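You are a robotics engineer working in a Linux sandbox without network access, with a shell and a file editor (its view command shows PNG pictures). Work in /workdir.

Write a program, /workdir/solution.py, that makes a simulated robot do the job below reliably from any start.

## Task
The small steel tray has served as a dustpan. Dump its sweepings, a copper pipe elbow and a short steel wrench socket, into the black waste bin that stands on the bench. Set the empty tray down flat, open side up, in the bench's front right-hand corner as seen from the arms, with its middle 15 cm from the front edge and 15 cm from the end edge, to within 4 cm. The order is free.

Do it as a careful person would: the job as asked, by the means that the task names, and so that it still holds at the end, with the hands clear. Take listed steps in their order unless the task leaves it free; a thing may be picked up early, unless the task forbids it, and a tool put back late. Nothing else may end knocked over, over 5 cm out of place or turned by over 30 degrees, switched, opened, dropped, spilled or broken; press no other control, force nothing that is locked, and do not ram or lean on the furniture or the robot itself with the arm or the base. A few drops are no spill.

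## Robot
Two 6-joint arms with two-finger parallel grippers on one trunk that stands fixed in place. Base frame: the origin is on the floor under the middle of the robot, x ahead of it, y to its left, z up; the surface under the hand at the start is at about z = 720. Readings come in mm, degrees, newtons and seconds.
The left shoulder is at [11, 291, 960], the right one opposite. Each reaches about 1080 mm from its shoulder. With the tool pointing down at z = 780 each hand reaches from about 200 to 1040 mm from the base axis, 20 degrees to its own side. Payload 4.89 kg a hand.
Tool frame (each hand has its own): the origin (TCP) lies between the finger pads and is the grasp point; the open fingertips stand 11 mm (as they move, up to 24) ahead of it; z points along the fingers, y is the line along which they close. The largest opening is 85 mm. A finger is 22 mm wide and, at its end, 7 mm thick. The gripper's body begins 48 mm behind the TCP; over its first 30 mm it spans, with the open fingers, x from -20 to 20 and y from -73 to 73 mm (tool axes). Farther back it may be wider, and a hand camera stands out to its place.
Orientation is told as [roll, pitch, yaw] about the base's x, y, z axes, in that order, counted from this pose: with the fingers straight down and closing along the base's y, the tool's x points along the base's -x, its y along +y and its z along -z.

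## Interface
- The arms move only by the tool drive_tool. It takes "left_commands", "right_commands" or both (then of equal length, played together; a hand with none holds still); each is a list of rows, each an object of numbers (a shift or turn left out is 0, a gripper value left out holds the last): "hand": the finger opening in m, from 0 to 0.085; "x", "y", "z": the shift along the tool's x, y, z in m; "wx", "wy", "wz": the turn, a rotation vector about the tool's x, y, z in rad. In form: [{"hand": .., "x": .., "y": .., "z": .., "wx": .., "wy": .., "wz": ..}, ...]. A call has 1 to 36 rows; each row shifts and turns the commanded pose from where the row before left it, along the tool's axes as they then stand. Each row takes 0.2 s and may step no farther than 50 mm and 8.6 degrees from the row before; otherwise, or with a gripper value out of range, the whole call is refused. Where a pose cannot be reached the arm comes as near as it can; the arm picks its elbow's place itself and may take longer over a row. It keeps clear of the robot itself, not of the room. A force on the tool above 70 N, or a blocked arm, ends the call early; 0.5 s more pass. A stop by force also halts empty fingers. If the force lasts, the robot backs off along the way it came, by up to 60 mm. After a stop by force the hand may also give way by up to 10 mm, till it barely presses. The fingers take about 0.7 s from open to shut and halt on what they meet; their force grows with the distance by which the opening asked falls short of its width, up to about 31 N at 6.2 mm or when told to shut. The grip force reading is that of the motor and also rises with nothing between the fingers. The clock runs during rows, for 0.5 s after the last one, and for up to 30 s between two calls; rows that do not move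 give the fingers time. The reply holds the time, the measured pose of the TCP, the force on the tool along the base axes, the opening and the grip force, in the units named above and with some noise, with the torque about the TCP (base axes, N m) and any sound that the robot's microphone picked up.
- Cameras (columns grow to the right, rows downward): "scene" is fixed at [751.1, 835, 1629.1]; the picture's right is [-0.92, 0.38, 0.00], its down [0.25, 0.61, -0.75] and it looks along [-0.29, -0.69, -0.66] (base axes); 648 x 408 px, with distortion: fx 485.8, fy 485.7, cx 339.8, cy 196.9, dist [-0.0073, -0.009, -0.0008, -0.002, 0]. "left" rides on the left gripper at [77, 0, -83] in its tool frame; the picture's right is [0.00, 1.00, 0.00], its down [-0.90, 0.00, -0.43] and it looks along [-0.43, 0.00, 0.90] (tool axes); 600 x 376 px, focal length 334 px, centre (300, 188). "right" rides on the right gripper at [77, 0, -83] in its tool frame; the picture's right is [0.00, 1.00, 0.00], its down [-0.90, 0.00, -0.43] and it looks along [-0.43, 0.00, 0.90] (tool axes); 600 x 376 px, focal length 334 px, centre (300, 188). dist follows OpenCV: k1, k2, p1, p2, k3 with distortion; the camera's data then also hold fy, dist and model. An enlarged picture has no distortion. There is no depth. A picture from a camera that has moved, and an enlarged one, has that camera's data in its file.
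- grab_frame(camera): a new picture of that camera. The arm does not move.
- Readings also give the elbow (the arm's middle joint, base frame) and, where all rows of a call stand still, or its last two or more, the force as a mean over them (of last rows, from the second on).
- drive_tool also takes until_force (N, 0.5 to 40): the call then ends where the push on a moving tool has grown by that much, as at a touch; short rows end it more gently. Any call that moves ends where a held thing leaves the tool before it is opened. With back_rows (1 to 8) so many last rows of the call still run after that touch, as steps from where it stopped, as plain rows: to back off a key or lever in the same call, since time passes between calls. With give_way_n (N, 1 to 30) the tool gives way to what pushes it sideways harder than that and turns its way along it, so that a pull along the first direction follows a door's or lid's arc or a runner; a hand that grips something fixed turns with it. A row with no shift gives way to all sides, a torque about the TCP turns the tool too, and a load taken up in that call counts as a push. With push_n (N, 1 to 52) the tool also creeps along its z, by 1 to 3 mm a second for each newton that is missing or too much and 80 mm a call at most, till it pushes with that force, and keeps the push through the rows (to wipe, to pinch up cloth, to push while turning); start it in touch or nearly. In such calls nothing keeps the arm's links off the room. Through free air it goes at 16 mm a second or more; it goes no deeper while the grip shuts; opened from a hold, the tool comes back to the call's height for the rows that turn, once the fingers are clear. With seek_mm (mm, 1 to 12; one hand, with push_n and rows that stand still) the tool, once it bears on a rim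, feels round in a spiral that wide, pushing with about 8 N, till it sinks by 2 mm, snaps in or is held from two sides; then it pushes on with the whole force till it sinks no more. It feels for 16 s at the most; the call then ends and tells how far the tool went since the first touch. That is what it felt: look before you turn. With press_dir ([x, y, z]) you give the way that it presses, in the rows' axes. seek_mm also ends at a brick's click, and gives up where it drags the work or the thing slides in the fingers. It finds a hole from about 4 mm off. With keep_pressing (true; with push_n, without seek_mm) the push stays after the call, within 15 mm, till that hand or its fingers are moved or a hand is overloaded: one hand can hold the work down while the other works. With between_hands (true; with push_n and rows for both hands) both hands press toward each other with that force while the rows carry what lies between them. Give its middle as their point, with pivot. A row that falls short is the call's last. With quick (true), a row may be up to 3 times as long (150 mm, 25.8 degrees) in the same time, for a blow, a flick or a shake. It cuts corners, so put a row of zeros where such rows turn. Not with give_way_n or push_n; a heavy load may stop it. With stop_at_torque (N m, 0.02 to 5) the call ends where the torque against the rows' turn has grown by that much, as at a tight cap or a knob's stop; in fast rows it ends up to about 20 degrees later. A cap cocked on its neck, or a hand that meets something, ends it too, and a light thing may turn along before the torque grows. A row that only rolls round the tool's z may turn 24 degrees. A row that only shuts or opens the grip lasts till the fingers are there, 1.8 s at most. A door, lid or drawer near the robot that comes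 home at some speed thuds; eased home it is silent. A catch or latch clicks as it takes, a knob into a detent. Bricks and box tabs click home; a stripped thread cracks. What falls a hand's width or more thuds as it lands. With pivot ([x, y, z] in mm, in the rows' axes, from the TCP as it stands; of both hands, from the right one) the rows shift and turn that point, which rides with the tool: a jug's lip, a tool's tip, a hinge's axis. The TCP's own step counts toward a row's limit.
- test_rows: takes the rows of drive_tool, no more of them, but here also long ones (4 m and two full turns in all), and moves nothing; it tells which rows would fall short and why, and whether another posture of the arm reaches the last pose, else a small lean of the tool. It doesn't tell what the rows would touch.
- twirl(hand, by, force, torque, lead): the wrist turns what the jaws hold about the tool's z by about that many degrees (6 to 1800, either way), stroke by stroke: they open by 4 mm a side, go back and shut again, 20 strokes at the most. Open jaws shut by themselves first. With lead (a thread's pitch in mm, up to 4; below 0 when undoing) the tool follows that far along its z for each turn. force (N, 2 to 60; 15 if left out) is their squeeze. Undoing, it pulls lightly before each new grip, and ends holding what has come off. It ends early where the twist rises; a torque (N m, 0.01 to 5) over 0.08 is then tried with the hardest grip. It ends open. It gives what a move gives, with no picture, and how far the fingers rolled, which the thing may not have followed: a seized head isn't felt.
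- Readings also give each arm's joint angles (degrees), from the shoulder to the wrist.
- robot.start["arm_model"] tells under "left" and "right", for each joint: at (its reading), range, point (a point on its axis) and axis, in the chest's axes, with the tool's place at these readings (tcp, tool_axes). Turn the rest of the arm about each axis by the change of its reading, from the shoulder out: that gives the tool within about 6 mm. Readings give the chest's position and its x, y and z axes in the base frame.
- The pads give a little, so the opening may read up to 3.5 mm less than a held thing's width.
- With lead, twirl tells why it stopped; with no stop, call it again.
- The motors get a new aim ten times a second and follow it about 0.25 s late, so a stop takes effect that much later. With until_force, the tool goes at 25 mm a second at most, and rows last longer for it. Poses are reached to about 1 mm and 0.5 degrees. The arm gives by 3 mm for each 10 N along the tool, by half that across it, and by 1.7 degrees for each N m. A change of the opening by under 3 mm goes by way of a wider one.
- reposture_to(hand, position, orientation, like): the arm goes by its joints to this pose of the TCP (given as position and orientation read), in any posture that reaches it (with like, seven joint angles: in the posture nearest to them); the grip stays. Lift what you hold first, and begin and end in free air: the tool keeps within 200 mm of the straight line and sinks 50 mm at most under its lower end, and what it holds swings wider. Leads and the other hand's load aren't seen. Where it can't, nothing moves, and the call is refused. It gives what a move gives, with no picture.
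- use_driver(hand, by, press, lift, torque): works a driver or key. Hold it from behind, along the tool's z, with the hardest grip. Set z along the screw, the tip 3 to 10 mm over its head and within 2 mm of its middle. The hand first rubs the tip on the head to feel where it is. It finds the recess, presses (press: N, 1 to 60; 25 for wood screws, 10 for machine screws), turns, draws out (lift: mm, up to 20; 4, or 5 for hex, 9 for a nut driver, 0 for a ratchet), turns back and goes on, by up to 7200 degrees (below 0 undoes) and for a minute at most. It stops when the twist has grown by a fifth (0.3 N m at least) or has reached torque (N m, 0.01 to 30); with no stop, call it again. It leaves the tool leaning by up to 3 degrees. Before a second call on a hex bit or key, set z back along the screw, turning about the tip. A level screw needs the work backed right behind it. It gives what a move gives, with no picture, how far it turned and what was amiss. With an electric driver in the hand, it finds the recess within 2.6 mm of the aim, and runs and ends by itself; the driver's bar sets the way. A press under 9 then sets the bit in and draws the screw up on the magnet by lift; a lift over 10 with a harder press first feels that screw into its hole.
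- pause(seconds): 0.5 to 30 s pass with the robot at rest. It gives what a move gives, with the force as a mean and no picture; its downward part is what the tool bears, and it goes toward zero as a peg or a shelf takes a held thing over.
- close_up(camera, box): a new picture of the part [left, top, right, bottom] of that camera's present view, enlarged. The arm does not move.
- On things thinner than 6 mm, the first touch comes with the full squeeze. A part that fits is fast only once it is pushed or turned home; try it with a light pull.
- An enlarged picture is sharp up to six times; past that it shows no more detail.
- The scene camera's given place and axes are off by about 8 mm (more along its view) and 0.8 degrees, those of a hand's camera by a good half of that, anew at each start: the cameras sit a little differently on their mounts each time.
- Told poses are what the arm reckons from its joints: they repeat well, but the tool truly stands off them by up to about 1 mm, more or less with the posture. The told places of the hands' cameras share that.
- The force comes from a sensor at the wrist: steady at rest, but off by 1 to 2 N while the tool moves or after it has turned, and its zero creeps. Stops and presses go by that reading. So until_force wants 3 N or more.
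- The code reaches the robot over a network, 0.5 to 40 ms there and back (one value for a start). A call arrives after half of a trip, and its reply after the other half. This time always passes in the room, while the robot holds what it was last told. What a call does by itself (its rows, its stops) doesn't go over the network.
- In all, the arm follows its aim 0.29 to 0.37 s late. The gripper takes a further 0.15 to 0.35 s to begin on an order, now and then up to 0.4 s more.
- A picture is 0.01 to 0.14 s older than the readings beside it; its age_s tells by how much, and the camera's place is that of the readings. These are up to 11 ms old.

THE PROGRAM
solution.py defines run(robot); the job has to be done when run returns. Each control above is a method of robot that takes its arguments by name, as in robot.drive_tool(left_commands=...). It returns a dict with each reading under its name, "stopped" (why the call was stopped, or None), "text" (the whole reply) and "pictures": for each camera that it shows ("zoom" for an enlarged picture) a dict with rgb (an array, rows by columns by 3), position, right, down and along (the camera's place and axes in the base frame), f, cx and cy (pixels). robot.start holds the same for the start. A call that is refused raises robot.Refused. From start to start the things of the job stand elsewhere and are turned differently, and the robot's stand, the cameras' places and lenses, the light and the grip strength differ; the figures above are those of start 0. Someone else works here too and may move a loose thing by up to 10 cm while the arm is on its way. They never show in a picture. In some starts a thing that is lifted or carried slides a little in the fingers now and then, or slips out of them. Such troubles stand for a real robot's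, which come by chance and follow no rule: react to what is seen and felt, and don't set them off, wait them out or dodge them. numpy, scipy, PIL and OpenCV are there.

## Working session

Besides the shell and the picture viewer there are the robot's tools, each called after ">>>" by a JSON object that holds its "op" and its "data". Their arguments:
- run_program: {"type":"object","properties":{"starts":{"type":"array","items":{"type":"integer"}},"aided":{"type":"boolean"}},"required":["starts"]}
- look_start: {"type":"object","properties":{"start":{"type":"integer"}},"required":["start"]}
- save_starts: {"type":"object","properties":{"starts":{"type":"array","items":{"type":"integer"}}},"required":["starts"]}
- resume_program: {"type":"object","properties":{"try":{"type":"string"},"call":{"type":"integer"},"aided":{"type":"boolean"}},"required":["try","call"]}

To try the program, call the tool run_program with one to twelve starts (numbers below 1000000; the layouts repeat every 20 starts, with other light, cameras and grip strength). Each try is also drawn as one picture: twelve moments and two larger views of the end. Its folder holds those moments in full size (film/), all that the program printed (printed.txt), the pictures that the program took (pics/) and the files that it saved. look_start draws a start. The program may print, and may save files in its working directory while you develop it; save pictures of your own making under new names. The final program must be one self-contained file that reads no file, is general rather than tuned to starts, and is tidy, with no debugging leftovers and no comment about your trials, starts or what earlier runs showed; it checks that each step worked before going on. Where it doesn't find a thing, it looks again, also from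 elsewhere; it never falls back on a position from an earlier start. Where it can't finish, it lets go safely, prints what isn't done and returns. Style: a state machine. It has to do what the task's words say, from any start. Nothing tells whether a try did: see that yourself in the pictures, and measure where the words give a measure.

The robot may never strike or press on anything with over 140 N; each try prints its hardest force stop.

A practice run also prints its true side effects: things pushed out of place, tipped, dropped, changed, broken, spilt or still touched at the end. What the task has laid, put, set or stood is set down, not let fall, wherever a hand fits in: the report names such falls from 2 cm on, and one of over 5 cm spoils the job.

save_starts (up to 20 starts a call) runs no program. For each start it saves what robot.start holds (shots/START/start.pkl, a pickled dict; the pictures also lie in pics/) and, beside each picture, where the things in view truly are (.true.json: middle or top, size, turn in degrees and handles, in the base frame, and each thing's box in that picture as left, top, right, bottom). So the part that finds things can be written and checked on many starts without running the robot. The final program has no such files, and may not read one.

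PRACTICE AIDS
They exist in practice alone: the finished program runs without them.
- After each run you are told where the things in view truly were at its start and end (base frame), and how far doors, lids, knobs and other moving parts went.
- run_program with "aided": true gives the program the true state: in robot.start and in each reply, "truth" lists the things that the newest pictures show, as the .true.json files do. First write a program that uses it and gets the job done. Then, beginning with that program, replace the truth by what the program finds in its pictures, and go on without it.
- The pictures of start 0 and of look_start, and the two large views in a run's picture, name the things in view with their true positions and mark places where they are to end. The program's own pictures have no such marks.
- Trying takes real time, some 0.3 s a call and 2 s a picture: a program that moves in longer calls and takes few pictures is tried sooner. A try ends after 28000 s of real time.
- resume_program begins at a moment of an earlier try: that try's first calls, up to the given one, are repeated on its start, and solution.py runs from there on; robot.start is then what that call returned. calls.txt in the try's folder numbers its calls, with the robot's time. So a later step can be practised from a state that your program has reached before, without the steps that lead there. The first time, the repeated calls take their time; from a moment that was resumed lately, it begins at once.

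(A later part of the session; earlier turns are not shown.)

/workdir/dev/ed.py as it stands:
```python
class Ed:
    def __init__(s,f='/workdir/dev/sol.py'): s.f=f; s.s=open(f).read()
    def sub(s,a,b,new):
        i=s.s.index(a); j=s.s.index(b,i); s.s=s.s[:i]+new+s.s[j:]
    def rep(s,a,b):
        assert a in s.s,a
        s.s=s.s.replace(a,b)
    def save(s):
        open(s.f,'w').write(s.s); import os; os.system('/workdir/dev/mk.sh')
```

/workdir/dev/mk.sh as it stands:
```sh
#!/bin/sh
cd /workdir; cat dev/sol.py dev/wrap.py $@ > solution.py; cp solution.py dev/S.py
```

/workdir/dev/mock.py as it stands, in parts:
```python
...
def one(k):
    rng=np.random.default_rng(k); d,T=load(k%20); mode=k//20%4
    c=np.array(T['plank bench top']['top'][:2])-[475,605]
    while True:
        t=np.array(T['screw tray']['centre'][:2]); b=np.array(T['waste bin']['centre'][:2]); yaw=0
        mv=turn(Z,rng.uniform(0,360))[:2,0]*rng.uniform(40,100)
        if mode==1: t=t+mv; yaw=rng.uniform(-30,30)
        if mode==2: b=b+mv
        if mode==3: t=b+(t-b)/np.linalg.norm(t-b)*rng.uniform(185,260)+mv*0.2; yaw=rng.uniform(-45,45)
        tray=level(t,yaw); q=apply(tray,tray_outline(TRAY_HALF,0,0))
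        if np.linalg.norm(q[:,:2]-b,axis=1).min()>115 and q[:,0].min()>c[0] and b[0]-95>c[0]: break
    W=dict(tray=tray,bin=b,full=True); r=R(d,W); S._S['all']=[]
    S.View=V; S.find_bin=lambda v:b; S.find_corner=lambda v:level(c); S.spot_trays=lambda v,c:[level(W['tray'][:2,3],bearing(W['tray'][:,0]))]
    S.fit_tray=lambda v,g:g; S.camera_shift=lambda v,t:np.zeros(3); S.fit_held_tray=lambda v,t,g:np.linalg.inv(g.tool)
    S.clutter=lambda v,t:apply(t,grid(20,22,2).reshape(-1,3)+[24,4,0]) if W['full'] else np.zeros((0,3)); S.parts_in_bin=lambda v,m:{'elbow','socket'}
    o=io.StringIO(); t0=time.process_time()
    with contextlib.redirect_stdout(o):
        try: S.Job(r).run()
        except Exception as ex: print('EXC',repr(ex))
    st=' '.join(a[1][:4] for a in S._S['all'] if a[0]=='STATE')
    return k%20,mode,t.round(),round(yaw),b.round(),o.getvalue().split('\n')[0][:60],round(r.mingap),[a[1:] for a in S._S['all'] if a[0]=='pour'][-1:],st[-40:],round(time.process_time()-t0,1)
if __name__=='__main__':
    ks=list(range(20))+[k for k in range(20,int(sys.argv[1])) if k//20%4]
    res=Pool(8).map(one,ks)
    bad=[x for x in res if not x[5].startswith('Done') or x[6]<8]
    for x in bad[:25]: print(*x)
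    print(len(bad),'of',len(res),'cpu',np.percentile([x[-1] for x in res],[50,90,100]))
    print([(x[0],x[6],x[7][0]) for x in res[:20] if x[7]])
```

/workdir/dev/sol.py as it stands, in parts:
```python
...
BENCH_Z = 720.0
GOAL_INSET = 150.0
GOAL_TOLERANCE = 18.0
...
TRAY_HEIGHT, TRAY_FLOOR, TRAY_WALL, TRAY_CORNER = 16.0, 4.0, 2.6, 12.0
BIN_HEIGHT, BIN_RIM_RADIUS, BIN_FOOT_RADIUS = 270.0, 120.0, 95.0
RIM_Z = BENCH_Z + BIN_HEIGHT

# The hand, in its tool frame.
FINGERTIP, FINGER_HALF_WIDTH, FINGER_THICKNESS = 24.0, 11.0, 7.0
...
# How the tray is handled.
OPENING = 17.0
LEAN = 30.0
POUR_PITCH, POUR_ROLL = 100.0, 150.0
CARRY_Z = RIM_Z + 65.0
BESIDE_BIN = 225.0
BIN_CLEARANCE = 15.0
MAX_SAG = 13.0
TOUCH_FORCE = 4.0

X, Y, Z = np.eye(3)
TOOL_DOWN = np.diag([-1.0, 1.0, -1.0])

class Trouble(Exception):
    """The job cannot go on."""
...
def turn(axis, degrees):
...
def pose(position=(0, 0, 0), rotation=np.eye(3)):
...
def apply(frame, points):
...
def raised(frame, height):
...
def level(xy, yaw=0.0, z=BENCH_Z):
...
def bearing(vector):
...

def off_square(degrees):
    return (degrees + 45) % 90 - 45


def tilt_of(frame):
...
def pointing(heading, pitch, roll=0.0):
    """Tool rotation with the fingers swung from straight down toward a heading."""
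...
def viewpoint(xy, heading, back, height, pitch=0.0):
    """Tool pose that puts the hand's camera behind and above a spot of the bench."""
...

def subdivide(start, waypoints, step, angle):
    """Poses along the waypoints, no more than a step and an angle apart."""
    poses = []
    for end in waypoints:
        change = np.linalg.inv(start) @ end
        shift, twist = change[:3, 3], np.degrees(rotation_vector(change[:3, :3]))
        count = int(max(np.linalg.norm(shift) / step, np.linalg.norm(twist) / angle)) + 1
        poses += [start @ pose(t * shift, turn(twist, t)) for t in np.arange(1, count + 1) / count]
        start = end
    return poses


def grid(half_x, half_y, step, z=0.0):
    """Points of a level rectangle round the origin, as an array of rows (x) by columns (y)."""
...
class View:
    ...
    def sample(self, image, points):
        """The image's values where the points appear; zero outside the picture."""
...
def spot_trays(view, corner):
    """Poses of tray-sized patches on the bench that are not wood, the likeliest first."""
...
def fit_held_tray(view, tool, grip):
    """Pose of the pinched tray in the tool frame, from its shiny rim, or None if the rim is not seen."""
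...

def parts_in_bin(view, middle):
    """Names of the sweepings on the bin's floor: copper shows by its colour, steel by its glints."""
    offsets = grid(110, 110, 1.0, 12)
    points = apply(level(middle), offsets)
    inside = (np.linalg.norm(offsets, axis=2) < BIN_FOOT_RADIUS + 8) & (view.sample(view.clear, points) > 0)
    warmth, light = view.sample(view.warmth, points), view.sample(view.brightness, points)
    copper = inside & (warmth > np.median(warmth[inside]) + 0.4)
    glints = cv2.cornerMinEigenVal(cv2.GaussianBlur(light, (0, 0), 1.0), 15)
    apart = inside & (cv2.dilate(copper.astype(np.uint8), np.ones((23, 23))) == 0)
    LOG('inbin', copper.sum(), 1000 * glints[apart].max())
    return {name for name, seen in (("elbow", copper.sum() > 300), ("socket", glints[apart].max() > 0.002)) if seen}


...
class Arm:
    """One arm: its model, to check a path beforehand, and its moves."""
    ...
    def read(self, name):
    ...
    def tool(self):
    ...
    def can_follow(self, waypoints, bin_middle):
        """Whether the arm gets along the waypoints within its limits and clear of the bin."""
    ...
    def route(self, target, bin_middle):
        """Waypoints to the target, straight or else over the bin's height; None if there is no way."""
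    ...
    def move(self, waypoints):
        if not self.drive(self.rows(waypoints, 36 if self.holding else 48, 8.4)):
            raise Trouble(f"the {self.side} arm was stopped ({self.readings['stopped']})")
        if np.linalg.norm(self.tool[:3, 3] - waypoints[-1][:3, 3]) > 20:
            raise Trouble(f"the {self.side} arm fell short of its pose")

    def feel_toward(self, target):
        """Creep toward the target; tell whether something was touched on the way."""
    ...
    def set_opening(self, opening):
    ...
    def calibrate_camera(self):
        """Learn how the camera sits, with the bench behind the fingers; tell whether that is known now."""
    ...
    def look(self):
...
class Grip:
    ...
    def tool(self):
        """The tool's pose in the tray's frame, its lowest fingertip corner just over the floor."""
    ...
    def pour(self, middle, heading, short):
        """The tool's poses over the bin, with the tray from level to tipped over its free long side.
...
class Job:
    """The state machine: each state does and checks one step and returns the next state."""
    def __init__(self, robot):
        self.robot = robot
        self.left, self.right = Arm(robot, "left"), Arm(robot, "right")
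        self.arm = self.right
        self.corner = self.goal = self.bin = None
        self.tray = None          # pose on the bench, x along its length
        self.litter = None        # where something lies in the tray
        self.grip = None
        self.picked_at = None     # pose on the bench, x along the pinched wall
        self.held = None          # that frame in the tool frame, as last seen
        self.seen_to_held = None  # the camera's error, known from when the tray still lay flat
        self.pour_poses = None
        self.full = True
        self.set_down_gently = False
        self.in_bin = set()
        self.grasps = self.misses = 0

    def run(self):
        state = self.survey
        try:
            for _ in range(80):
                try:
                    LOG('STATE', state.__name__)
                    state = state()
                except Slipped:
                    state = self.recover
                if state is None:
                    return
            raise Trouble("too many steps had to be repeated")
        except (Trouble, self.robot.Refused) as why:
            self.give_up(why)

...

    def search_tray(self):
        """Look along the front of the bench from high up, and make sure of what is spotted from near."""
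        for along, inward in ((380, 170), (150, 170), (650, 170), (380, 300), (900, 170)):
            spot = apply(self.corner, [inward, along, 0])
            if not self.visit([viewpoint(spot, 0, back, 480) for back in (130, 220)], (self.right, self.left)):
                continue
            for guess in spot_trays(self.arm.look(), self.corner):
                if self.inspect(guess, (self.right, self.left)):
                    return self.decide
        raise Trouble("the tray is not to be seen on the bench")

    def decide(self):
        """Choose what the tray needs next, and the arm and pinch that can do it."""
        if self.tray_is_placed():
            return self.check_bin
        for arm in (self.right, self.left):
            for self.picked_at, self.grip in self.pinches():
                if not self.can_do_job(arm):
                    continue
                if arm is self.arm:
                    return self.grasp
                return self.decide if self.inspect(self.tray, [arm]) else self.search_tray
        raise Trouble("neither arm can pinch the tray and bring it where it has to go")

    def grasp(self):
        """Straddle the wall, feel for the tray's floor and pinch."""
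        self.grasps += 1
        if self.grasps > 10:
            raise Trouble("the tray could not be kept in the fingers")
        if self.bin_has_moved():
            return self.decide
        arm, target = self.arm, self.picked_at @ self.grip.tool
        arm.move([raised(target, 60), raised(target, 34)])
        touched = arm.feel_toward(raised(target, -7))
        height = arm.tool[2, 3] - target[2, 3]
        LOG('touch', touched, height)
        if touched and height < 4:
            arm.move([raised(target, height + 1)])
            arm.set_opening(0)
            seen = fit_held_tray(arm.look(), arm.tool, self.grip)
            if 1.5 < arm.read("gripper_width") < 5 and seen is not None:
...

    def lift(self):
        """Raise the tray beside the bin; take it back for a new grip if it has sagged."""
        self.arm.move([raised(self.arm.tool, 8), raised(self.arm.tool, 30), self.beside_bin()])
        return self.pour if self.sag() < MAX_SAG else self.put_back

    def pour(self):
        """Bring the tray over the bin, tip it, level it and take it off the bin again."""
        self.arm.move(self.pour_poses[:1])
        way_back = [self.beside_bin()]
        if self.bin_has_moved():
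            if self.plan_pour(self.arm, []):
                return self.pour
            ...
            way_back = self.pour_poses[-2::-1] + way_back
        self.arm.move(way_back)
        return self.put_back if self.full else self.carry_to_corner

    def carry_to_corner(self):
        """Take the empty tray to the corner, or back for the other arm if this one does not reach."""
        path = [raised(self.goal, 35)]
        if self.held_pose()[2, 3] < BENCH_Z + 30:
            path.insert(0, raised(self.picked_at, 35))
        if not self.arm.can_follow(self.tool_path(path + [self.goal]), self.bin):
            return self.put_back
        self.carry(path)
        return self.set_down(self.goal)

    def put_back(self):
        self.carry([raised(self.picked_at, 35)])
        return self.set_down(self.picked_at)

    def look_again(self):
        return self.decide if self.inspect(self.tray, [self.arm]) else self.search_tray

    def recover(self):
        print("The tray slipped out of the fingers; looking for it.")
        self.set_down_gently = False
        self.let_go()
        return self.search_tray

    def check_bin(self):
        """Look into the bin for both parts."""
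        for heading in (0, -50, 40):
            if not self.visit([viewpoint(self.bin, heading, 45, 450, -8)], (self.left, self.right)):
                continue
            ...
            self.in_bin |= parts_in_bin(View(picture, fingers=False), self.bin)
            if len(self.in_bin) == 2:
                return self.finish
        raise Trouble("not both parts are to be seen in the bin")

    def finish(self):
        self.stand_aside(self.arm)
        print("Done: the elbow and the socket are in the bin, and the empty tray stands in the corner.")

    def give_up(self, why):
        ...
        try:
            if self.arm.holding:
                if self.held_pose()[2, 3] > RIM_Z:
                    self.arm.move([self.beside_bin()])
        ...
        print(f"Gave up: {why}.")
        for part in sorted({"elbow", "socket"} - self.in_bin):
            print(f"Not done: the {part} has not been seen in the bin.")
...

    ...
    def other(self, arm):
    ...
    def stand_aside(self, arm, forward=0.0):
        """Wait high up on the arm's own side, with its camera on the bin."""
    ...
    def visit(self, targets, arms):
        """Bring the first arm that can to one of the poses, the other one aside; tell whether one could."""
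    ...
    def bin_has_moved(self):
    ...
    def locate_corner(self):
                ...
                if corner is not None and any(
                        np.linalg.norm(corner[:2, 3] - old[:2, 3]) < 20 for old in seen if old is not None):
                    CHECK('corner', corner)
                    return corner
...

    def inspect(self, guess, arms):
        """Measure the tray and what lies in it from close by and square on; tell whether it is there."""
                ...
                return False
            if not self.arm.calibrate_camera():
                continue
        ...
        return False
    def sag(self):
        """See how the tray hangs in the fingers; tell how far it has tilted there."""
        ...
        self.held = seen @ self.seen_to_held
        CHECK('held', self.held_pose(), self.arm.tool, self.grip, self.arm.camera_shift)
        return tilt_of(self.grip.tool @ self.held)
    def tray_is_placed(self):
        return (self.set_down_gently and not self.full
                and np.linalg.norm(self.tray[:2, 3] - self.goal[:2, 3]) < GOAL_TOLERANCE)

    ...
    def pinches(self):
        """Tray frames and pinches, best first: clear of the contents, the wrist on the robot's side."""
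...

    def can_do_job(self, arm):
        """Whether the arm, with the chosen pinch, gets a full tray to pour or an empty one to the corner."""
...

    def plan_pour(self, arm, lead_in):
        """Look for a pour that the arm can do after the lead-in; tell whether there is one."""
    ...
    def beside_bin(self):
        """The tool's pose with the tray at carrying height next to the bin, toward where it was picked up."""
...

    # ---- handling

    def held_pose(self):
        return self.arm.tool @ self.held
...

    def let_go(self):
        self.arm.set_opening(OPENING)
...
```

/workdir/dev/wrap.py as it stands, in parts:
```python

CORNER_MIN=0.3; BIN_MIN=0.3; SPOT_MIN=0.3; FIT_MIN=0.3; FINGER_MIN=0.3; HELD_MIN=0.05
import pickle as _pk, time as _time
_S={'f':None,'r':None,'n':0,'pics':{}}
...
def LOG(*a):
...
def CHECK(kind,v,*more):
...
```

```bash
kill -- -$(cat /tmp/bash_jobs.1000/19d7a78c3fb8/pid); cd /workdir/dev; python3 - <<'E'
s=open('mock.py').read()
s=s[:s.index("if __name__")]+'''if __name__=='__main__':
    ks=eval(sys.argv[1]); n=0; cpu=[]
    for k,x in zip(ks,Pool(2).imap(one,ks)):
        cpu.append(x[-1])
        if len(sys.argv)>2 or not x[5].startswith('Done') or x[6]<8: print(k,*x,flush=True); n+=1
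    print(n,'of',len(ks),'cpu',np.percentile(cpu,[50,90,100]))
'''
open('mock.py','w').write(s)
E
time OMP_NUM_THREADS=1 timeout 500 python3 mock.py 'range(20)' v
```

```text
0 0 0 [660. -70.] 0 [620. 411.] Done: the elbow and the socket are in the bin, and the empty 20 [('right', -1, 55, -10)]  gras lift pour carr look deci chec fini 0.4
1 1 0 [710. -20.] 0 [684. 309.] Done: the elbow and the socket are in the bin, and the empty 20 [('right', -1, 0, -10)]  gras lift pour carr look deci chec fini 0.2
2 2 0 [710. -20.] 0 [700. 435.] Done: the elbow and the socket are in the bin, and the empty 20 [('left', -1, 0, -10)]  deci deci gras carr look deci chec fini 2.5
3 3 0 [660.  30.] 0 [633. 330.] Done: the elbow and the socket are in the bin, and the empty 20 [('right', -1, 0, -10)]  gras lift pour carr look deci chec fini 0.2
4 4 0 [660. -70.] 0 [619. 389.] Done: the elbow and the socket are in the bin, and the empty 20 [('right', -1, 30, -10)]  gras lift pour carr look deci chec fini 0.3
5 5 0 [710.  30.] 0 [716. 313.] Done: the elbow and the socket are in the bin, and the empty 20 [('right', -1, 30, -10)]  gras lift pour carr look deci chec fini 0.3
6 6 0 [660. -20.] 0 [628. 385.] Done: the elbow and the socket are in the bin, and the empty 20 [('right', -1, 30, -10)]  gras lift pour carr look deci chec fini 0.3
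7 7 0 [610.  30.] 0 [565. 373.] Done: the elbow and the socket are in the bin, and the empty 20 [('right', -1, 0, -10)]  gras lift pour carr look deci chec fini 0.2
8 8 0 [610. -20.] 0 [581. 288.] Done: the elbow and the socket are in the bin, and the empty 20 [('right', -1, 0, -10)]  gras lift pour carr look deci chec fini 0.2
9 9 0 [710.  30.] 0 [671. 309.] Done: the elbow and the socket are in the bin, and the empty 20 [('right', -1, 0, -10)]  gras lift pour carr look deci chec fini 0.2
real	8m20.011s
user	0m0.386s
sys	0m0.092s
```

```bash
cd /workdir/dev; pkill -f mock.py; sed -i 's/b\[0\]-95>c/b[0]-85>c/' mock.py; time OMP_NUM_THREADS=1 timeout 550 python3 mock.py 'list(range(20))+[k for k in range(20,320) if k//20%4]' | cut -c1-200
```

```text
60 0 3 [632. 230.] 44 [620. 411.] Gave up: too many steps had to be repeated. 21 [('right', -1, 55, -10)]  deci sear deci sear deci sear deci sear 21.6
142 2 3 [714. 203.] 41 [700. 435.] Gave up: too many steps had to be repeated. 8 [('left', -1, 0, -10)]  sear deci sear deci sear deci sear deci 9.9
222 2 3 [693. 207.] 33 [700. 435.] Gave up: too many steps had to be repeated. 12 [('left', -1, 0, -10)]  sear deci sear deci sear deci sear deci 9.6
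233 13 3 [658. 215.] -5 [633. 400.] Gave up: too many steps had to be repeated. 35 [('right', -1, 30, -10)]  deci sear deci sear deci sear deci sear 15.9
311 11 3 [647. 307.] 18 [620. 527.] Done: the elbow and the socket are in the bin, and the empty 7 [('left', -1, 0, 30)]  lift pour carr look sear deci chec fini 1.7
5 of 260 cpu [ 0.2  0.7 21.6]
real	1m23.840s
user	2m45.218s
sys	0m0.278s
```

```bash
cd /workdir/dev && python3 - <<'E'
from ed import *
e=Ed()
e.sub('    def search_tray(self)','    def lift(self)','''    def search_tray(self):
        """Look along the front of the bench from high up, and make sure of what is spotted from near."""
        for view in self.scan_bench():
            for guess in spot_trays(view, self.corner):
                if self.inspect(guess, self.arms):
                    return self.decide
        raise Trouble("the tray is not to be seen on the bench")

    def decide(self):
        """Choose where the tray has to go next, and the arm and pinch that can bring it there."""
        if self.tray_is_placed():
            return self.check_bin
        for destination, arm in product([INTO_BIN if self.full else self.goal, self.open_spot()], self.arms):
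            self.destination = destination
            if not self.choose_pinch(arm):
                continue
            if arm is self.arm:
                return self.grasp
            return self.decide if self.inspect(self.tray, [arm]) else self.search_tray
        raise Trouble("neither arm can pinch the tray and bring it where it has to go")

    def grasp(self):
        """Straddle the wall, feel for the tray's floor and pinch."""
        self.grasps += 1
        if self.grasps > MAX_GRASPS:
            raise Trouble("the tray could not be kept in the fingers")
        if self.bin_has_moved():
            return self.decide
        arm, target = self.arm, self.picked_at @ self.grip.tool
        arm.move([raised(target, 70), raised(target, 44)])
        touched = arm.feel_toward(raised(target, -7))
        height = arm.tool[2, 3] - target[2, 3]
        LOG('touch', touched, height)
        if touched and height < 4:
            arm.move([raised(target, height + 1)])
            arm.set_opening(0)
            seen = fit_held_tray(arm.look(), arm.tool, self.grip)
            if 1.5 < arm.read("gripper_width") < 5 and seen is not None and tilt_of(self.grip.tool @ seen) < 10:
                self.held = np.linalg.inv(arm.tool) @ self.picked_at
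                self.seen_to_held = np.linalg.inv(seen) @ self.held
                arm.holding, self.set_down_gently, self.misses = True, False, 0
                return self.lift if self.destination is INTO_BIN else self.deliver
        self.misses += 1
        self.let_go()
        return self.look_again

''')
e.sub('        self.arm.move(way_back)','    def look_again','''        self.arm.move(way_back)
        self.destination = self.goal
        reaches_corner = self.arm.can_follow(self.tool_path([raised(self.goal, HOVER), self.goal]), self.bin)
        return self.deliver if reaches_corner and not self.full else self.put_back

    def put_back(self):
        """Return the tray to where it stood, for a new grip or for the other arm."""
        self.destination = self.picked_at
        return self.deliver

    def deliver(self):
        """Carry the tray to its destination, level it, lower it until it bears on the bench and let go."""
        arm, place = self.arm, self.destination
        rise = [raised(arm.tool, HOVER)] if self.height() < HOVER / 2 else []
        arm.move(rise + self.tool_path([raised(place, HOVER)]))
        self.sag()
        near, below = self.tool_path([raised(place, 14), raised(place, -12)])
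        arm.move([near])
        for _ in range(3):
            arm.feel_toward(below)
            LOG('down', self.height())
            if self.height() < 6:
                CHECK('release', arm.tool @ self.held)
                self.tray = place @ level([0, 0], 0 if self.grip.half[0] > self.grip.half[1] else 90, 0)
                self.set_down_gently = True
                self.let_go()
                return self.look_again
        raise Trouble("something is in the way under the tray")

''')
e.rep('''        raise Trouble("not both parts are to be seen in the bin")
''','''        return self.search_part

    def search_part(self):
        """Look over the bench for a part that has jumped out of the tray or missed the bin."""
        missing = PARTS - self.in_bin
        for view in self.scan_bench():
            for guess in spot_parts(view, self.corner, missing):
                if not self.visit(close_viewpoints(guess), self.arms) or not self.arm.calibrate_camera():
                    continue
                for self.stray in spot_parts(self.arm.look(), self.corner, missing):
                    if distance(self.stray, guess) < 25:
                        return self.gather
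        raise Trouble("a part is to be seen neither in the bin nor on the bench")

    def gather(self):
        """Pick the stray part up and lay it in the tray, to be dumped in its turn."""
        arm = self.arm
        over_tray = level(self.tray[:2, 3], 0, BENCH_Z + 75) @ pose(rotation=TOOL_DOWN)
        across = (bearing(self.stray[:, 0]) + 90) % 180 - 90
        for heading in (across, off_square(across)):
            target = raised(pose(self.stray[:3, 3], pointing(heading, 0)), FINGERTIP + 2)
            if arm.can_follow([raised(target, 50), target, raised(target, 50), over_tray], self.bin):
                break
        else:
            raise Trouble("a part lies on the bench where the hand does not get at it")
        arm.set_opening(WIDE_OPENING)
        arm.move([raised(target, 50)])
        arm.feel_toward(target)
        arm.set_opening(0)
        arm.move([raised(target, 50), over_tray])
        if arm.read("gripper_width") < 5:
            self.let_go()
            return self.search_part
        arm.feel_toward(raised(over_tray, TRAY_FLOOR + FINGERTIP - 75))
        arm.set_opening(arm.read("gripper_width") + 8)
        arm.move([raised(over_tray, 20)])
        arm.set_opening(OPENING)
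        return self.look_again
''')
e.rep('if len(self.in_bin) == 2:','if self.in_bin == PARTS:')
e.rep('sorted({"elbow", "socket"} - self.in_bin)','sorted(PARTS - self.in_bin)')
e.sub('                if self.held_pose()[2, 3] > RIM_Z:','            self.stand_aside(self.arm)\n        except','''                if self.height() > BIN_HEIGHT:
                    self.arm.move([self.beside_bin()])
                self.put_back()()
''')
e.sub('    def inspect(self','            if not self.arm.calibrate','''    def scan_bench(self):
        """Views from high over the front of the bench, its likeliest part first."""
        for along, inward in ((380, 170), (150, 170), (650, 170), (380, 300), (900, 170)):
            spot = apply(self.corner, [inward, along, 0])
            if self.visit([viewpoint(spot, 0, back, 480) for back in (130, 220)], self.arms):
                yield self.arm.look()

    def inspect(self, guess, arms):
        """Measure the tray and what lies in it from close by and square on; tell whether it is there."""
        for higher in (0, 15, 30):
            if not self.visit([raised(target, higher) for target in close_viewpoints(guess)], arms):
                return False
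''')
e.rep('def subdivide(','''def close_viewpoints(thing):
    """Tool poses for a look square on at a thing on the bench, the nearest first."""
    heading = off_square(bearing(thing[:, 0]))
    return [viewpoint(thing[:2, 3], heading, back, height, pitch)
            for back, height, pitch in ((62, 260, 0), (150, 230, 20), (62, 340, 0), (62, 420, 0))]


def subdivide(''')
e.rep('def off_square(','''def distance(frame, other):
    return np.linalg.norm(frame[:3, 3] - other[:3, 3])


def off_square(''')
e.rep("np.linalg.norm(self.tool[:3, 3] - waypoints[-1][:3, 3])","distance(self.tool, waypoints[-1])")
e.rep('''any(
                        np.linalg.norm(corner[:2, 3] - old[:2, 3]) < 20''','any(distance(corner, old) < 20')
e.rep('''        return (self.set_down_gently and not self.full
                and np.linalg.norm(self.tray[:2, 3] - self.goal[:2, 3]) < GOAL_TOLERANCE)''','''        return self.set_down_gently and not self.full and distance(self.tray, self.goal) < GOAL_TOLERANCE''')
e.rep("CHECK('held', self.held_pose(),","CHECK('held', self.arm.tool @ self.held,")
e.sub('    def can_do_job(','    def plan_pour','''    def choose_pinch(self, arm):
        """Choose a pinch with which the arm gets the tray to its destination; tell whether there is one."""
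        ways = (arm.route(target, self.bin) for target in close_viewpoints(self.tray))
        to_viewpoint = [] if arm is self.arm else next((way for way in ways if way), None)
        if to_viewpoint is None:
            return False
        for self.picked_at, self.grip in self.pinches():
            self.held = np.linalg.inv(self.grip.tool)
            way = to_viewpoint + self.tool_path([raised(self.picked_at, height) for height in (70, 0, HOVER)])
            if self.destination is INTO_BIN:
                way.append(self.beside_bin())
                if arm.can_follow(way, self.bin) and self.plan_pour(arm, way):
                    return True
            elif arm.can_follow(way + self.tool_path([raised(self.destination, HOVER), self.destination]), self.bin):
                return True
        return False

''')
e.rep('    # ---- handling\n','''    def open_spot(self):
        """A place between the bin and the corner where both arms get at the tray."""
        along = apply(np.linalg.inv(self.corner), np.r_[self.bin, BENCH_Z])[1]
        return self.corner @ pose([GOAL_INSET, (along + GOAL_INSET) / 2, 0])

    # ---- handling
''')
e.sub('    def held_pose(self)','    def let_go','''    def height(self):
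        """How far the held tray is over the bench."""
        return (self.arm.tool @ self.held)[2, 3] - BENCH_Z

    def tool_path(self, tray_poses):
        return [tray @ np.linalg.inv(self.held) for tray in tray_poses]

''')
e.rep('''        self.left, self.right = Arm(robot, "left"), Arm(robot, "right")
''','''        self.arms = self.right, self.left = Arm(robot, "right"), Arm(robot, "left")
''')
e.rep('''        self.pour_poses = None
''','''        self.destination = None   # a pose on the bench, or INTO_BIN
        self.pour_poses = None
        self.stray = None         # pose of a part that lies on the bench
''')
e.rep('RIM_Z = BENCH_Z + BIN_HEIGHT\n','RIM_Z = BENCH_Z + BIN_HEIGHT\nPARTS = {"elbow", "socket"}\n')
e.rep('OPENING = 17.0\n','OPENING, WIDE_OPENING = 17.0, 65.0\n')
e.rep('BESIDE_BIN = 225.0\n','HOVER = 35.0\nBESIDE_BIN = 225.0\n')
e.rep('TOUCH_FORCE = 4.0\n','TOUCH_FORCE = 4.0\nMAX_GRASPS, MAX_STEPS = 14, 120\nINTO_BIN = "bin"\n')
e.rep('for _ in range(80):','for _ in range(MAX_STEPS):')
e.rep('def parts_in_bin(','''def spot_parts(view, corner, names):
    """Poses (x along their length) of such parts lying alone on the front of the bench."""
    step = 2.0
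    points = apply(corner @ pose([160, 550, 0]), grid(160, 550, step, 10))
    valid = view.sample(view.clear, points) > 0.99
    warmth = view.sample(view.warmth, points)
    foreign = ((view.sample(view.foreign(), points) > 0) | ~valid).astype(np.uint8)
    foreign = cv2.morphologyEx(foreign, cv2.MORPH_CLOSE, np.ones((3, 3)))
    foreign = cv2.morphologyEx(foreign, cv2.MORPH_OPEN, cv2.getStructuringElement(cv2.MORPH_ELLIPSE, (7, 7)))
    count, labels = cv2.connectedComponents(foreign)
    found = []
    for blob in (labels == label for label in range(1, count)):
        xy = points[blob][:, :2]
        spread, axes = np.linalg.eigh(np.cov(xy.T))
        name = "elbow" if np.median(warmth[blob]) > np.median(warmth[foreign == 0]) else "socket"
        least, most = (700, 2200) if name == "elbow" else (220, 950)
        LOG('part', name, len(xy) * step ** 2, np.sqrt(spread), xy.mean(axis=0))
        if name in names and least < len(xy) * step ** 2 < most and spread[1] < 7 * spread[0] and valid[blob].all():
            found.append(level(xy.mean(axis=0), bearing(axes[:, 1])))
    return found


def parts_in_bin(''')
e.save()
E
sed -i 's/BIN_MIN=0.3/BIN_MIN=0.25/; s/FIT_MIN=0.3/FIT_MIN=0.22/' wrap.py; ./mk.sh
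time OMP_NUM_THREADS=1 timeout 550 python3 mock.py 'list(range(20))+[k for k in range(20,640) if k//20%4]' | cut -c1-200
cat > hook2.py <<'E'

_lift=Job.lift
def lift(self):
    if _S.get('did'): return _lift(self)
    _S['did']=1
    n=4+int(abs(self.robot.start['right_position'][0]*10))%3
    P=[raised(p,-CARRY_Z+BENCH_Z+150) for p in self.grip.pour(self.picked_at[:2,3]+[0,-60],10,0)][:n]
    self.arm.move([raised(self.arm.tool,60)]+P+P[-2::-1]); LOG('SPILL',n,[(t['name'],t['centre']) for t in map(_true,('elbow','socket')) if t])
    return self.put_back
Job.lift=lift
E
./mk.sh dev/hook2.py
```

```text
152 12 3 [693. 145.] 3 [656. 320.] Gave up: neither arm can pinch the tray and bring it where i 29 [] surv sear deci 0.3
233 13 3 [658. 215.] -5 [633. 400.] Gave up: neither arm can pinch the tray and bring it where i 35 [] surv sear deci 0.5
542 2 3 [723. 246.] -42 [700. 435.] Gave up: neither arm can pinch the tray and bring it where i 51 [] surv sear deci 0.5
3 of 500 cpu [0.2 0.9 3.6]
real	1m55.651s
user	3m48.722s
sys	0m0.352s
```

>>> {"op": "run_program", "data": {"starts": [61,63,66,69,73,78], "aided": true}}

```text
start 61: the program crashed; ended at 33 s after 21 calls; force stops 0; side effects: screw tray is still touched; picture: runs/013_start61/film.png
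truly, at the start (base frame, mm): copper elbow middle [734.0, -20.0, 736.0], turned -90.0 degrees; waste bin middle [684.0, 309.0, 855.0], turned -113.0 degrees; socket middle [682.0, -20.0, 738.0], turned -90.0 degrees; screw tray middle [710.0, -20.0, 728.0], turned -90.0 degrees; plank bench top top [1040.0, 140.0, 720.0], turned -90.0 degrees
truly, at the end (base frame, mm): copper elbow middle [682.0, -48.0, 733.0], turned 148.0 degrees; waste bin middle [684.0, 309.0, 855.0], turned -113.0 degrees; socket middle [618.0, -1.0, 728.0], turned 130.0 degrees; screw tray middle [714.0, -95.0, 877.0], turned -80.0 degrees; plank bench top top [1040.0, 140.0, 720.0], turned -90.0 degrees; sealed battery No. 2 middle [910.0, -230.0, 770.0], turned -93.0 degrees; sealed battery No. 1 middle [930.0, -50.0, 770.0], turned -86.0 degrees; measuring jug middle [980.0, -380.0, 792.0], turned 70.0 degrees; tape measure middle [1050.0, -50.0, 753.0], turned -60.0 degrees; sponge middle [1060.0, -210.0, 736.0]
Traceback (most recent call last):
  File "solution.py", line 998, in run
    _run(_Spy(robot))
    ~~~~^^^^^^^^^^^^^
  File "solution.py", line 962, in run
    Job(robot).run()
    ~~~~~~~~~~~~~~^^
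  File "solution.py", line 598, in run
    state = state()
  File "solution.py", line 1007, in lift
    self.arm.move([raised(self.arm.tool,60)]+P+P[-2::-1]); LOG('SPILL',n,[(t['name'],t['centre']) for t in map(_true,('elbow','socket')) if t])
                                                           ~~~^^^^^^^^^^^^^^^^^^^^^^^^^^^^^^^^^^^^^^^^^^^^^^^^^^^^^^^^^^^^^^^^^^^^^^^^^^^^^^^^^
  File "solution.py", line 970, in LOG
    if _S['f']: print(*[round(float(x),2) if isinstance(x,(float,np.floating)) else (np.array(x) if isinstance(x,list) else x) for x in a],file=_S['f'])
                                                                                     ~~~~~~~~^^^
ValueError: setting an array element with a sequence. The requested array has an inhomogeneous shape after 2 dimensions. The detected shape was (2, 2) + inhomogeneous part.

start 63: the program crashed; ended at 35 s after 21 calls; force stops 0; side effects: screw tray is still touched; picture: runs/013_start63/film.png
truly, at the start (base frame, mm): copper elbow middle [684.0, 30.0, 736.0], turned -90.0 degrees; waste bin middle [633.0, 330.0, 855.0], turned -155.0 degrees; socket middle [632.0, 30.0, 738.0], turned -90.0 degrees; screw tray middle [660.0, 30.0, 728.0], turned -90.0 degrees; plank bench top top [990.0, 190.0, 720.0], turned -90.0 degrees
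truly, at the end (base frame, mm): copper elbow middle [783.0, -129.0, 732.0], turned -73.0 degrees; waste bin middle [633.0, 330.0, 855.0], turned -155.0 degrees; socket middle [534.0, -45.0, 729.0], turned -132.0 degrees; screw tray middle [658.0, -15.0, 877.0], turned -80.0 degrees; plank bench top top [990.0, 190.0, 720.0], turned -90.0 degrees; sealed battery No. 1 middle [880.0, 0.0, 770.0], turned -86.0 degrees; sealed battery No. 2 middle [860.0, -180.0, 770.0], turned -93.0 degrees; tape measure middle [1000.0, 0.0, 753.0], turned -60.0 degrees; sponge middle [1010.0, -160.0, 736.0]; red test probe middle [1042.0, 208.0, 726.0], turned -90.0 degrees; red test lead middle [1057.0, 159.0, 727.0]; red array lead middle [840.0, 407.0, 723.0]
Traceback (most recent call last):
  File "solution.py", line 998, in run
    _run(_Spy(robot))
    ~~~~^^^^^^^^^^^^^
  File "solution.py", line 962, in run
    Job(robot).run()
    ~~~~~~~~~~~~~~^^
  File "solution.py", line 598, in run
    state = state()
  File "solution.py", line 1007, in lift
    self.arm.move([raised(self.arm.tool,60)]+P+P[-2::-1]); LOG('SPILL',n,[(t['name'],t['centre']) for t in map(_true,('elbow','socket')) if t])
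                                                           ~~~^^^^^^^^^^^^^^^^^^^^^^^^^^^^^^^^^^^^^^^^^^^^^^^^^^^^^^^^^^^^^^^^^^^^^^^^^^^^^^^^^
  File "solution.py", line 970, in LOG
    if _S['f']: print(*[round(float(x),2) if isinstance(x,(float,np.floating)) else (np.array(x) if isinstance(x,list) else x) for x in a],file=_S['f'])
                                                                                     ~~~~~~~~^^^
ValueError: setting an array element with a sequence. The requested array has an inhomogeneous shape after 2 dimensions. The detected shape was (2, 2) + inhomogeneous part.

start 66: the program ran to its end; ended at 45 s after 27 calls; force stops 0; side effects: none; picture: runs/013_start66/film.png
truly, at the start (base frame, mm): copper elbow middle [684.0, -20.0, 736.0], turned -90.0 degrees; waste bin middle [628.0, 385.0, 855.0], turned 147.0 degrees; socket middle [632.0, -20.0, 738.0], turned -90.0 degrees; screw tray middle [660.0, -20.0, 728.0], turned -90.0 degrees; plank bench top top [990.0, 140.0, 720.0], turned -90.0 degrees
truly, at the end (base frame, mm): copper elbow middle [717.0, -148.0, 733.0], turned 102.0 degrees; waste bin middle [628.0, 385.0, 855.0], turned 147.0 degrees; socket middle [665.0, -108.0, 728.0], turned 171.0 degrees; screw tray middle [663.0, -21.0, 728.0], turned -90.0 degrees; plank bench top top [990.0, 140.0, 720.0], turned -90.0 degrees
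Gave up: the right arm was stopped (stopped in row 28 (right hand): the arm was blocked (forearm on something outside); the commanded pose is now the measured one).
Not done: the elbow has not been seen in the bin.
Not done: the socket has not been seen in the bin.
Not done: the empty tray has not been set down in the corner.

start 69: the program crashed; ended at 33 s after 21 calls; force stops 0; side effects: screw tray is still touched; picture: runs/013_start69/film.png
truly, at the start (base frame, mm): copper elbow middle [734.0, 30.0, 736.0], turned -90.0 degrees; waste bin middle [671.0, 309.0, 855.0], turned -92.0 degrees; socket middle [682.0, 30.0, 738.0], turned -90.0 degrees; screw tray middle [710.0, 30.0, 728.0], turned -90.0 degrees; plank bench top top [1040.0, 190.0, 720.0], turned -90.0 degrees
truly, at the end (base frame, mm): copper elbow middle [732.0, -9.0, 732.0], turned 48.0 degrees; waste bin middle [671.0, 309.0, 855.0], turned -92.0 degrees; socket middle [644.0, -59.0, 728.0], turned 72.0 degrees; screw tray middle [712.0, -46.0, 877.0], turned -80.0 degrees; plank bench top top [1040.0, 190.0, 720.0], turned -90.0 degrees; sealed battery No. 2 middle [910.0, -180.0, 770.0], turned -93.0 degrees; sealed battery No. 1 middle [930.0, 0.0, 770.0], turned -86.0 degrees; measuring jug middle [980.0, -330.0, 792.0], turned 70.0 degrees; tape measure middle [1050.0, 0.0, 753.0], turned -60.0 degrees; sponge middle [1060.0, -160.0, 736.0]
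Traceback (most recent call last):
  File "solution.py", line 998, in run
    _run(_Spy(robot))
    ~~~~^^^^^^^^^^^^^
  File "solution.py", line 962, in run
    Job(robot).run()
    ~~~~~~~~~~~~~~^^
  File "solution.py", line 598, in run
    state = state()
  File "solution.py", line 1007, in lift
    self.arm.move([raised(self.arm.tool,60)]+P+P[-2::-1]); LOG('SPILL',n,[(t['name'],t['centre']) for t in map(_true,('elbow','socket')) if t])
                                                           ~~~^^^^^^^^^^^^^^^^^^^^^^^^^^^^^^^^^^^^^^^^^^^^^^^^^^^^^^^^^^^^^^^^^^^^^^^^^^^^^^^^^
  File "solution.py", line 970, in LOG
    if _S['f']: print(*[round(float(x),2) if isinstance(x,(float,np.floating)) else (np.array(x) if isinstance(x,list) else x) for x in a],file=_S['f'])
                                                                                     ~~~~~~~~^^^
ValueError: setting an array element with a sequence. The requested array has an inhomogeneous shape after 2 dimensions. The detected shape was (2, 2) + inhomogeneous part.

start 73: the program crashed; ended at 32 s after 21 calls; force stops 0; side effects: screw tray is still touched; picture: runs/013_start73/film.png
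truly, at the start (base frame, mm): copper elbow middle [684.0, -20.0, 736.0], turned -90.0 degrees; waste bin middle [633.0, 400.0, 855.0], turned -7.0 degrees; socket middle [632.0, -20.0, 738.0], turned -90.0 degrees; screw tray middle [660.0, -20.0, 728.0], turned -90.0 degrees; plank bench top top [990.0, 140.0, 720.0], turned -90.0 degrees
truly, at the end (base frame, mm): copper elbow middle [758.0, -151.0, 732.0], turned -14.0 degrees; waste bin middle [633.0, 400.0, 855.0], turned -7.0 degrees; socket middle [641.0, -110.0, 728.0], turned -95.0 degrees; screw tray middle [663.0, -93.0, 877.0], turned -80.0 degrees; plank bench top top [990.0, 140.0, 720.0], turned -90.0 degrees; sealed battery No. 2 middle [860.0, -230.0, 770.0], turned -93.0 degrees; sealed battery No. 1 middle [880.0, -50.0, 770.0], turned -86.0 degrees; measuring jug middle [930.0, -380.0, 792.0], turned 70.0 degrees; tape measure middle [1000.0, -50.0, 753.0], turned -60.0 degrees; sponge middle [1010.0, -210.0, 736.0]
Traceback (most recent call last):
  File "solution.py", line 998, in run
    _run(_Spy(robot))
    ~~~~^^^^^^^^^^^^^
  File "solution.py", line 962, in run
    Job(robot).run()
    ~~~~~~~~~~~~~~^^
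  File "solution.py", line 598, in run
    state = state()
  File "solution.py", line 1007, in lift
    self.arm.move([raised(self.arm.tool,60)]+P+P[-2::-1]); LOG('SPILL',n,[(t['name'],t['centre']) for t in map(_true,('elbow','socket')) if t])
                                                           ~~~^^^^^^^^^^^^^^^^^^^^^^^^^^^^^^^^^^^^^^^^^^^^^^^^^^^^^^^^^^^^^^^^^^^^^^^^^^^^^^^^^
  File "solution.py", line 970, in LOG
    if _S['f']: print(*[round(float(x),2) if isinstance(x,(float,np.floating)) else (np.array(x) if isinstance(x,list) else x) for x in a],file=_S['f'])
                                                                                     ~~~~~~~~^^^
ValueError: setting an array element with a sequence. The requested array has an inhomogeneous shape after 2 dimensions. The detected shape was (2, 2) + inhomogeneous part.

start 78: the program crashed; ended at 32 s after 21 calls; force stops 0; side effects: screw tray is still touched; picture: runs/013_start78/film.png
truly, at the start (base frame, mm): copper elbow middle [734.0, -70.0, 736.0], turned -90.0 degrees; waste bin middle [655.0, 320.0, 855.0], turned -97.0 degrees; socket middle [682.0, -70.0, 738.0], turned -90.0 degrees; screw tray middle [710.0, -70.0, 728.0], turned -90.0 degrees; plank bench top top [1040.0, 90.0, 720.0], turned -90.0 degrees
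truly, at the end (base frame, mm): copper elbow middle [700.0, -134.0, 733.0], turned 149.0 degrees; waste bin middle [655.0, 320.0, 855.0], turned -97.0 degrees; screw tray middle [712.0, -145.0, 874.0], turned -80.0 degrees; plank bench top top [1040.0, 90.0, 720.0], turned -90.0 degrees; sealed battery No. 2 middle [910.0, -280.0, 770.0], turned -93.0 degrees; sealed battery No. 1 middle [930.0, -100.0, 770.0], turned -86.0 degrees; measuring jug middle [980.0, -430.0, 792.0], turned 70.0 degrees; tape measure middle [1050.0, -100.0, 753.0], turned -60.0 degrees; sponge middle [1060.0, -260.0, 736.0]
Traceback (most recent call last):
  File "solution.py", line 998, in run
    _run(_Spy(robot))
    ~~~~^^^^^^^^^^^^^
  File "solution.py", line 962, in run
    Job(robot).run()
    ~~~~~~~~~~~~~~^^
  File "solution.py", line 598, in run
    state = state()
  File "solution.py", line 1007, in lift
    self.arm.move([raised(self.arm.tool,60)]+P+P[-2::-1]); LOG('SPILL',n,[(t['name'],t['centre']) for t in map(_true,('elbow','socket')) if t])
                                                           ~~~^^^^^^^^^^^^^^^^^^^^^^^^^^^^^^^^^^^^^^^^^^^^^^^^^^^^^^^^^^^^^^^^^^^^^^^^^^^^^^^^^
  File "solution.py", line 970, in LOG
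    if _S['f']: print(*[round(float(x),2) if isinstance(x,(float,np.floating)) else (np.array(x) if isinstance(x,list) else x) for x in a],file=_S['f'])
                                                                                     ~~~~~~~~^^^
ValueError: setting an array element with a sequence. The requested array has an inhomogeneous shape after 2 dimensions. The detected shape was (2, 2) + inhomogeneous part.
```

```bash
cd /workdir/dev && cat > hook2.py <<'E'

_lift=Job.lift
def lift(self):
    if _S.get('did'): return _lift(self)
    _S['did']=1
    P=[raised(p,-CARRY_Z+BENCH_Z+100) for p in self.grip.pour(self.picked_at[:2,3]+[0,-150],10,0)][:4]
    if int(abs(self.robot.start['right_position'][0]*10))%2: P[3]=subdivide(P[2],[P[3]],100,10)[1]
    self.arm.move([raised(self.arm.tool,60)]+P); self.robot.pause(seconds=1); self.arm.move(P[-2::-1]); LOG('SPILL',str([(t['name'],t['centre']) for t in map(_true,('elbow','socket')) if t]))
    return self.put_back
Job.lift=lift
E
./mk.sh dev/hook2.py
```

```text
(no output)
```

>>> {"op": "run_program", "data": {"starts": [61,63,69], "aided": true}}

```text
start 61: the program ran to its end; ended at 85 s after 56 calls; force stops 0; side effects: none; picture: runs/014_start61/film.png
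truly, at the start (base frame, mm): copper elbow middle [734.0, -20.0, 736.0], turned -90.0 degrees; waste bin middle [684.0, 309.0, 855.0], turned -113.0 degrees; socket middle [682.0, -20.0, 738.0], turned -90.0 degrees; screw tray middle [710.0, -20.0, 728.0], turned -90.0 degrees; plank bench top top [1040.0, 140.0, 720.0], turned -90.0 degrees
truly, at the end (base frame, mm): copper elbow middle [710.0, 246.0, 737.0], turned 92.0 degrees; waste bin middle [684.0, 309.0, 855.0], turned -113.0 degrees; socket middle [671.0, 232.0, 732.0], turned -94.0 degrees; screw tray middle [714.0, -316.0, 728.0], turned -89.0 degrees; plank bench top top [1040.0, 140.0, 720.0], turned -90.0 degrees
Done: the elbow and the socket are in the bin, and the empty tray stands in the corner.

start 63: the program ran to its end; ended at 96 s after 68 calls; force stops 0; side effects: none; picture: runs/014_start63/film.png
truly, at the start (base frame, mm): copper elbow middle [684.0, 30.0, 736.0], turned -90.0 degrees; waste bin middle [633.0, 330.0, 855.0], turned -155.0 degrees; socket middle [632.0, 30.0, 738.0], turned -90.0 degrees; screw tray middle [660.0, 30.0, 728.0], turned -90.0 degrees; plank bench top top [990.0, 190.0, 720.0], turned -90.0 degrees
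truly, at the end (base frame, mm): copper elbow middle [608.0, 291.0, 737.0], turned -57.0 degrees; waste bin middle [632.0, 329.0, 855.0], turned -155.0 degrees; socket middle [570.0, 306.0, 738.0], turned -121.0 degrees; screw tray middle [660.0, -267.0, 728.0], turned -90.0 degrees; plank bench top top [990.0, 190.0, 720.0], turned -90.0 degrees
The tray slipped out of the fingers; looking for it.
Done: the elbow and the socket are in the bin, and the empty tray stands in the corner.

start 69: the program ran to its end; ended at 89 s after 56 calls; force stops 0; side effects: none; picture: runs/014_start69/film.png
truly, at the start (base frame, mm): copper elbow middle [734.0, 30.0, 736.0], turned -90.0 degrees; waste bin middle [671.0, 309.0, 855.0], turned -92.0 degrees; socket middle [682.0, 30.0, 738.0], turned -90.0 degrees; screw tray middle [710.0, 30.0, 728.0], turned -90.0 degrees; plank bench top top [1040.0, 190.0, 720.0], turned -90.0 degrees
truly, at the end (base frame, mm): copper elbow middle [721.0, 334.0, 737.0], turned -150.0 degrees; waste bin middle [671.0, 308.0, 855.0], turned -92.0 degrees; socket middle [700.0, 249.0, 732.0], turned 135.0 degrees; screw tray middle [715.0, -263.0, 728.0], turned -90.0 degrees; plank bench top top [1040.0, 190.0, 720.0], turned -90.0 degrees
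Done: the elbow and the socket are in the bin, and the empty tray stands in the corner.
```

```bash
cd /workdir/dev && sed -i 's/BENCH_Z+100/BENCH_Z+125/; s/\]\[:4\]/][:5]/; /if int(abs/d; s/\[0,-150\]/[0,-140]/' hook2.py && ./mk.sh dev/hook2.py
```

```text
(no output)
```

>>> {"op": "run_program", "data": {"starts": [61,63,69], "aided": true}}

```text
start 61: the program ran to its end; ended at 77 s after 51 calls; force stops 0; side effects: none; picture: runs/015_start61/film.png
truly, at the start (base frame, mm): copper elbow middle [734.0, -20.0, 736.0], turned -90.0 degrees; waste bin middle [684.0, 309.0, 855.0], turned -113.0 degrees; socket middle [682.0, -20.0, 738.0], turned -90.0 degrees; screw tray middle [710.0, -20.0, 728.0], turned -90.0 degrees; plank bench top top [1040.0, 140.0, 720.0], turned -90.0 degrees
truly, at the end (base frame, mm): copper elbow middle [626.0, 345.0, 737.0], turned -37.0 degrees; waste bin middle [684.0, 309.0, 855.0], turned -113.0 degrees; socket middle [654.0, 266.0, 732.0], turned -88.0 degrees; screw tray middle [714.0, -319.0, 728.0], turned -90.0 degrees; plank bench top top [1040.0, 140.0, 720.0], turned -90.0 degrees
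The tray slipped out of the fingers; looking for it.
Done: the elbow and the socket are in the bin, and the empty tray stands in the corner.

start 63: the program ran to its end; ended at 70 s after 49 calls; force stops 0; side effects: none; picture: runs/015_start63/film.png
truly, at the start (base frame, mm): copper elbow middle [684.0, 30.0, 736.0], turned -90.0 degrees; waste bin middle [633.0, 330.0, 855.0], turned -155.0 degrees; socket middle [632.0, 30.0, 738.0], turned -90.0 degrees; screw tray middle [660.0, 30.0, 728.0], turned -90.0 degrees; plank bench top top [990.0, 190.0, 720.0], turned -90.0 degrees
truly, at the end (base frame, mm): copper elbow middle [735.0, -221.0, 732.0], turned 146.0 degrees; waste bin middle [633.0, 330.0, 855.0], turned -155.0 degrees; socket middle [571.0, -118.0, 728.0], turned 129.0 degrees; screw tray middle [662.0, 31.0, 728.0], turned -87.0 degrees; plank bench top top [990.0, 190.0, 720.0], turned -90.0 degrees
Gave up: something is in the way under the tray.
Not done: the elbow has not been seen in the bin.
Not done: the socket has not been seen in the bin.
Not done: the empty tray has not been set down in the corner.

start 69: the program ran to its end; ended at 47 s after 35 calls; force stops 0; side effects: screw tray is still touched; screw tray doesn't lie flat; picture: runs/015_start69/film.png
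truly, at the start (base frame, mm): copper elbow middle [734.0, 30.0, 736.0], turned -90.0 degrees; waste bin middle [671.0, 309.0, 855.0], turned -92.0 degrees; socket middle [682.0, 30.0, 738.0], turned -90.0 degrees; screw tray middle [710.0, 30.0, 728.0], turned -90.0 degrees; plank bench top top [1040.0, 190.0, 720.0], turned -90.0 degrees
truly, at the end (base frame, mm): copper elbow middle [806.0, -85.0, 732.0], turned -166.0 degrees; waste bin middle [671.0, 309.0, 855.0], turned -92.0 degrees; socket middle [650.0, -16.0, 728.0], turned 103.0 degrees; screw tray middle [713.0, 30.0, 737.0], turned -91.0 degrees; plank bench top top [1040.0, 190.0, 720.0], turned -90.0 degrees; sealed battery No. 1 middle [930.0, 0.0, 770.0], turned -86.0 degrees; sealed battery No. 2 middle [910.0, -180.0, 770.0], turned -93.0 degrees; tape measure middle [1050.0, 0.0, 753.0], turned -60.0 degrees; sponge middle [1060.0, -160.0, 736.0]; measuring jug middle [980.0, -330.0, 792.0], turned 70.0 degrees
Gave up: something is in the way under the tray.
Not done: the elbow has not been seen in the bin.
Not done: the socket has not been seen in the bin.
Not done: the empty tray has not been set down in the corner.
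```

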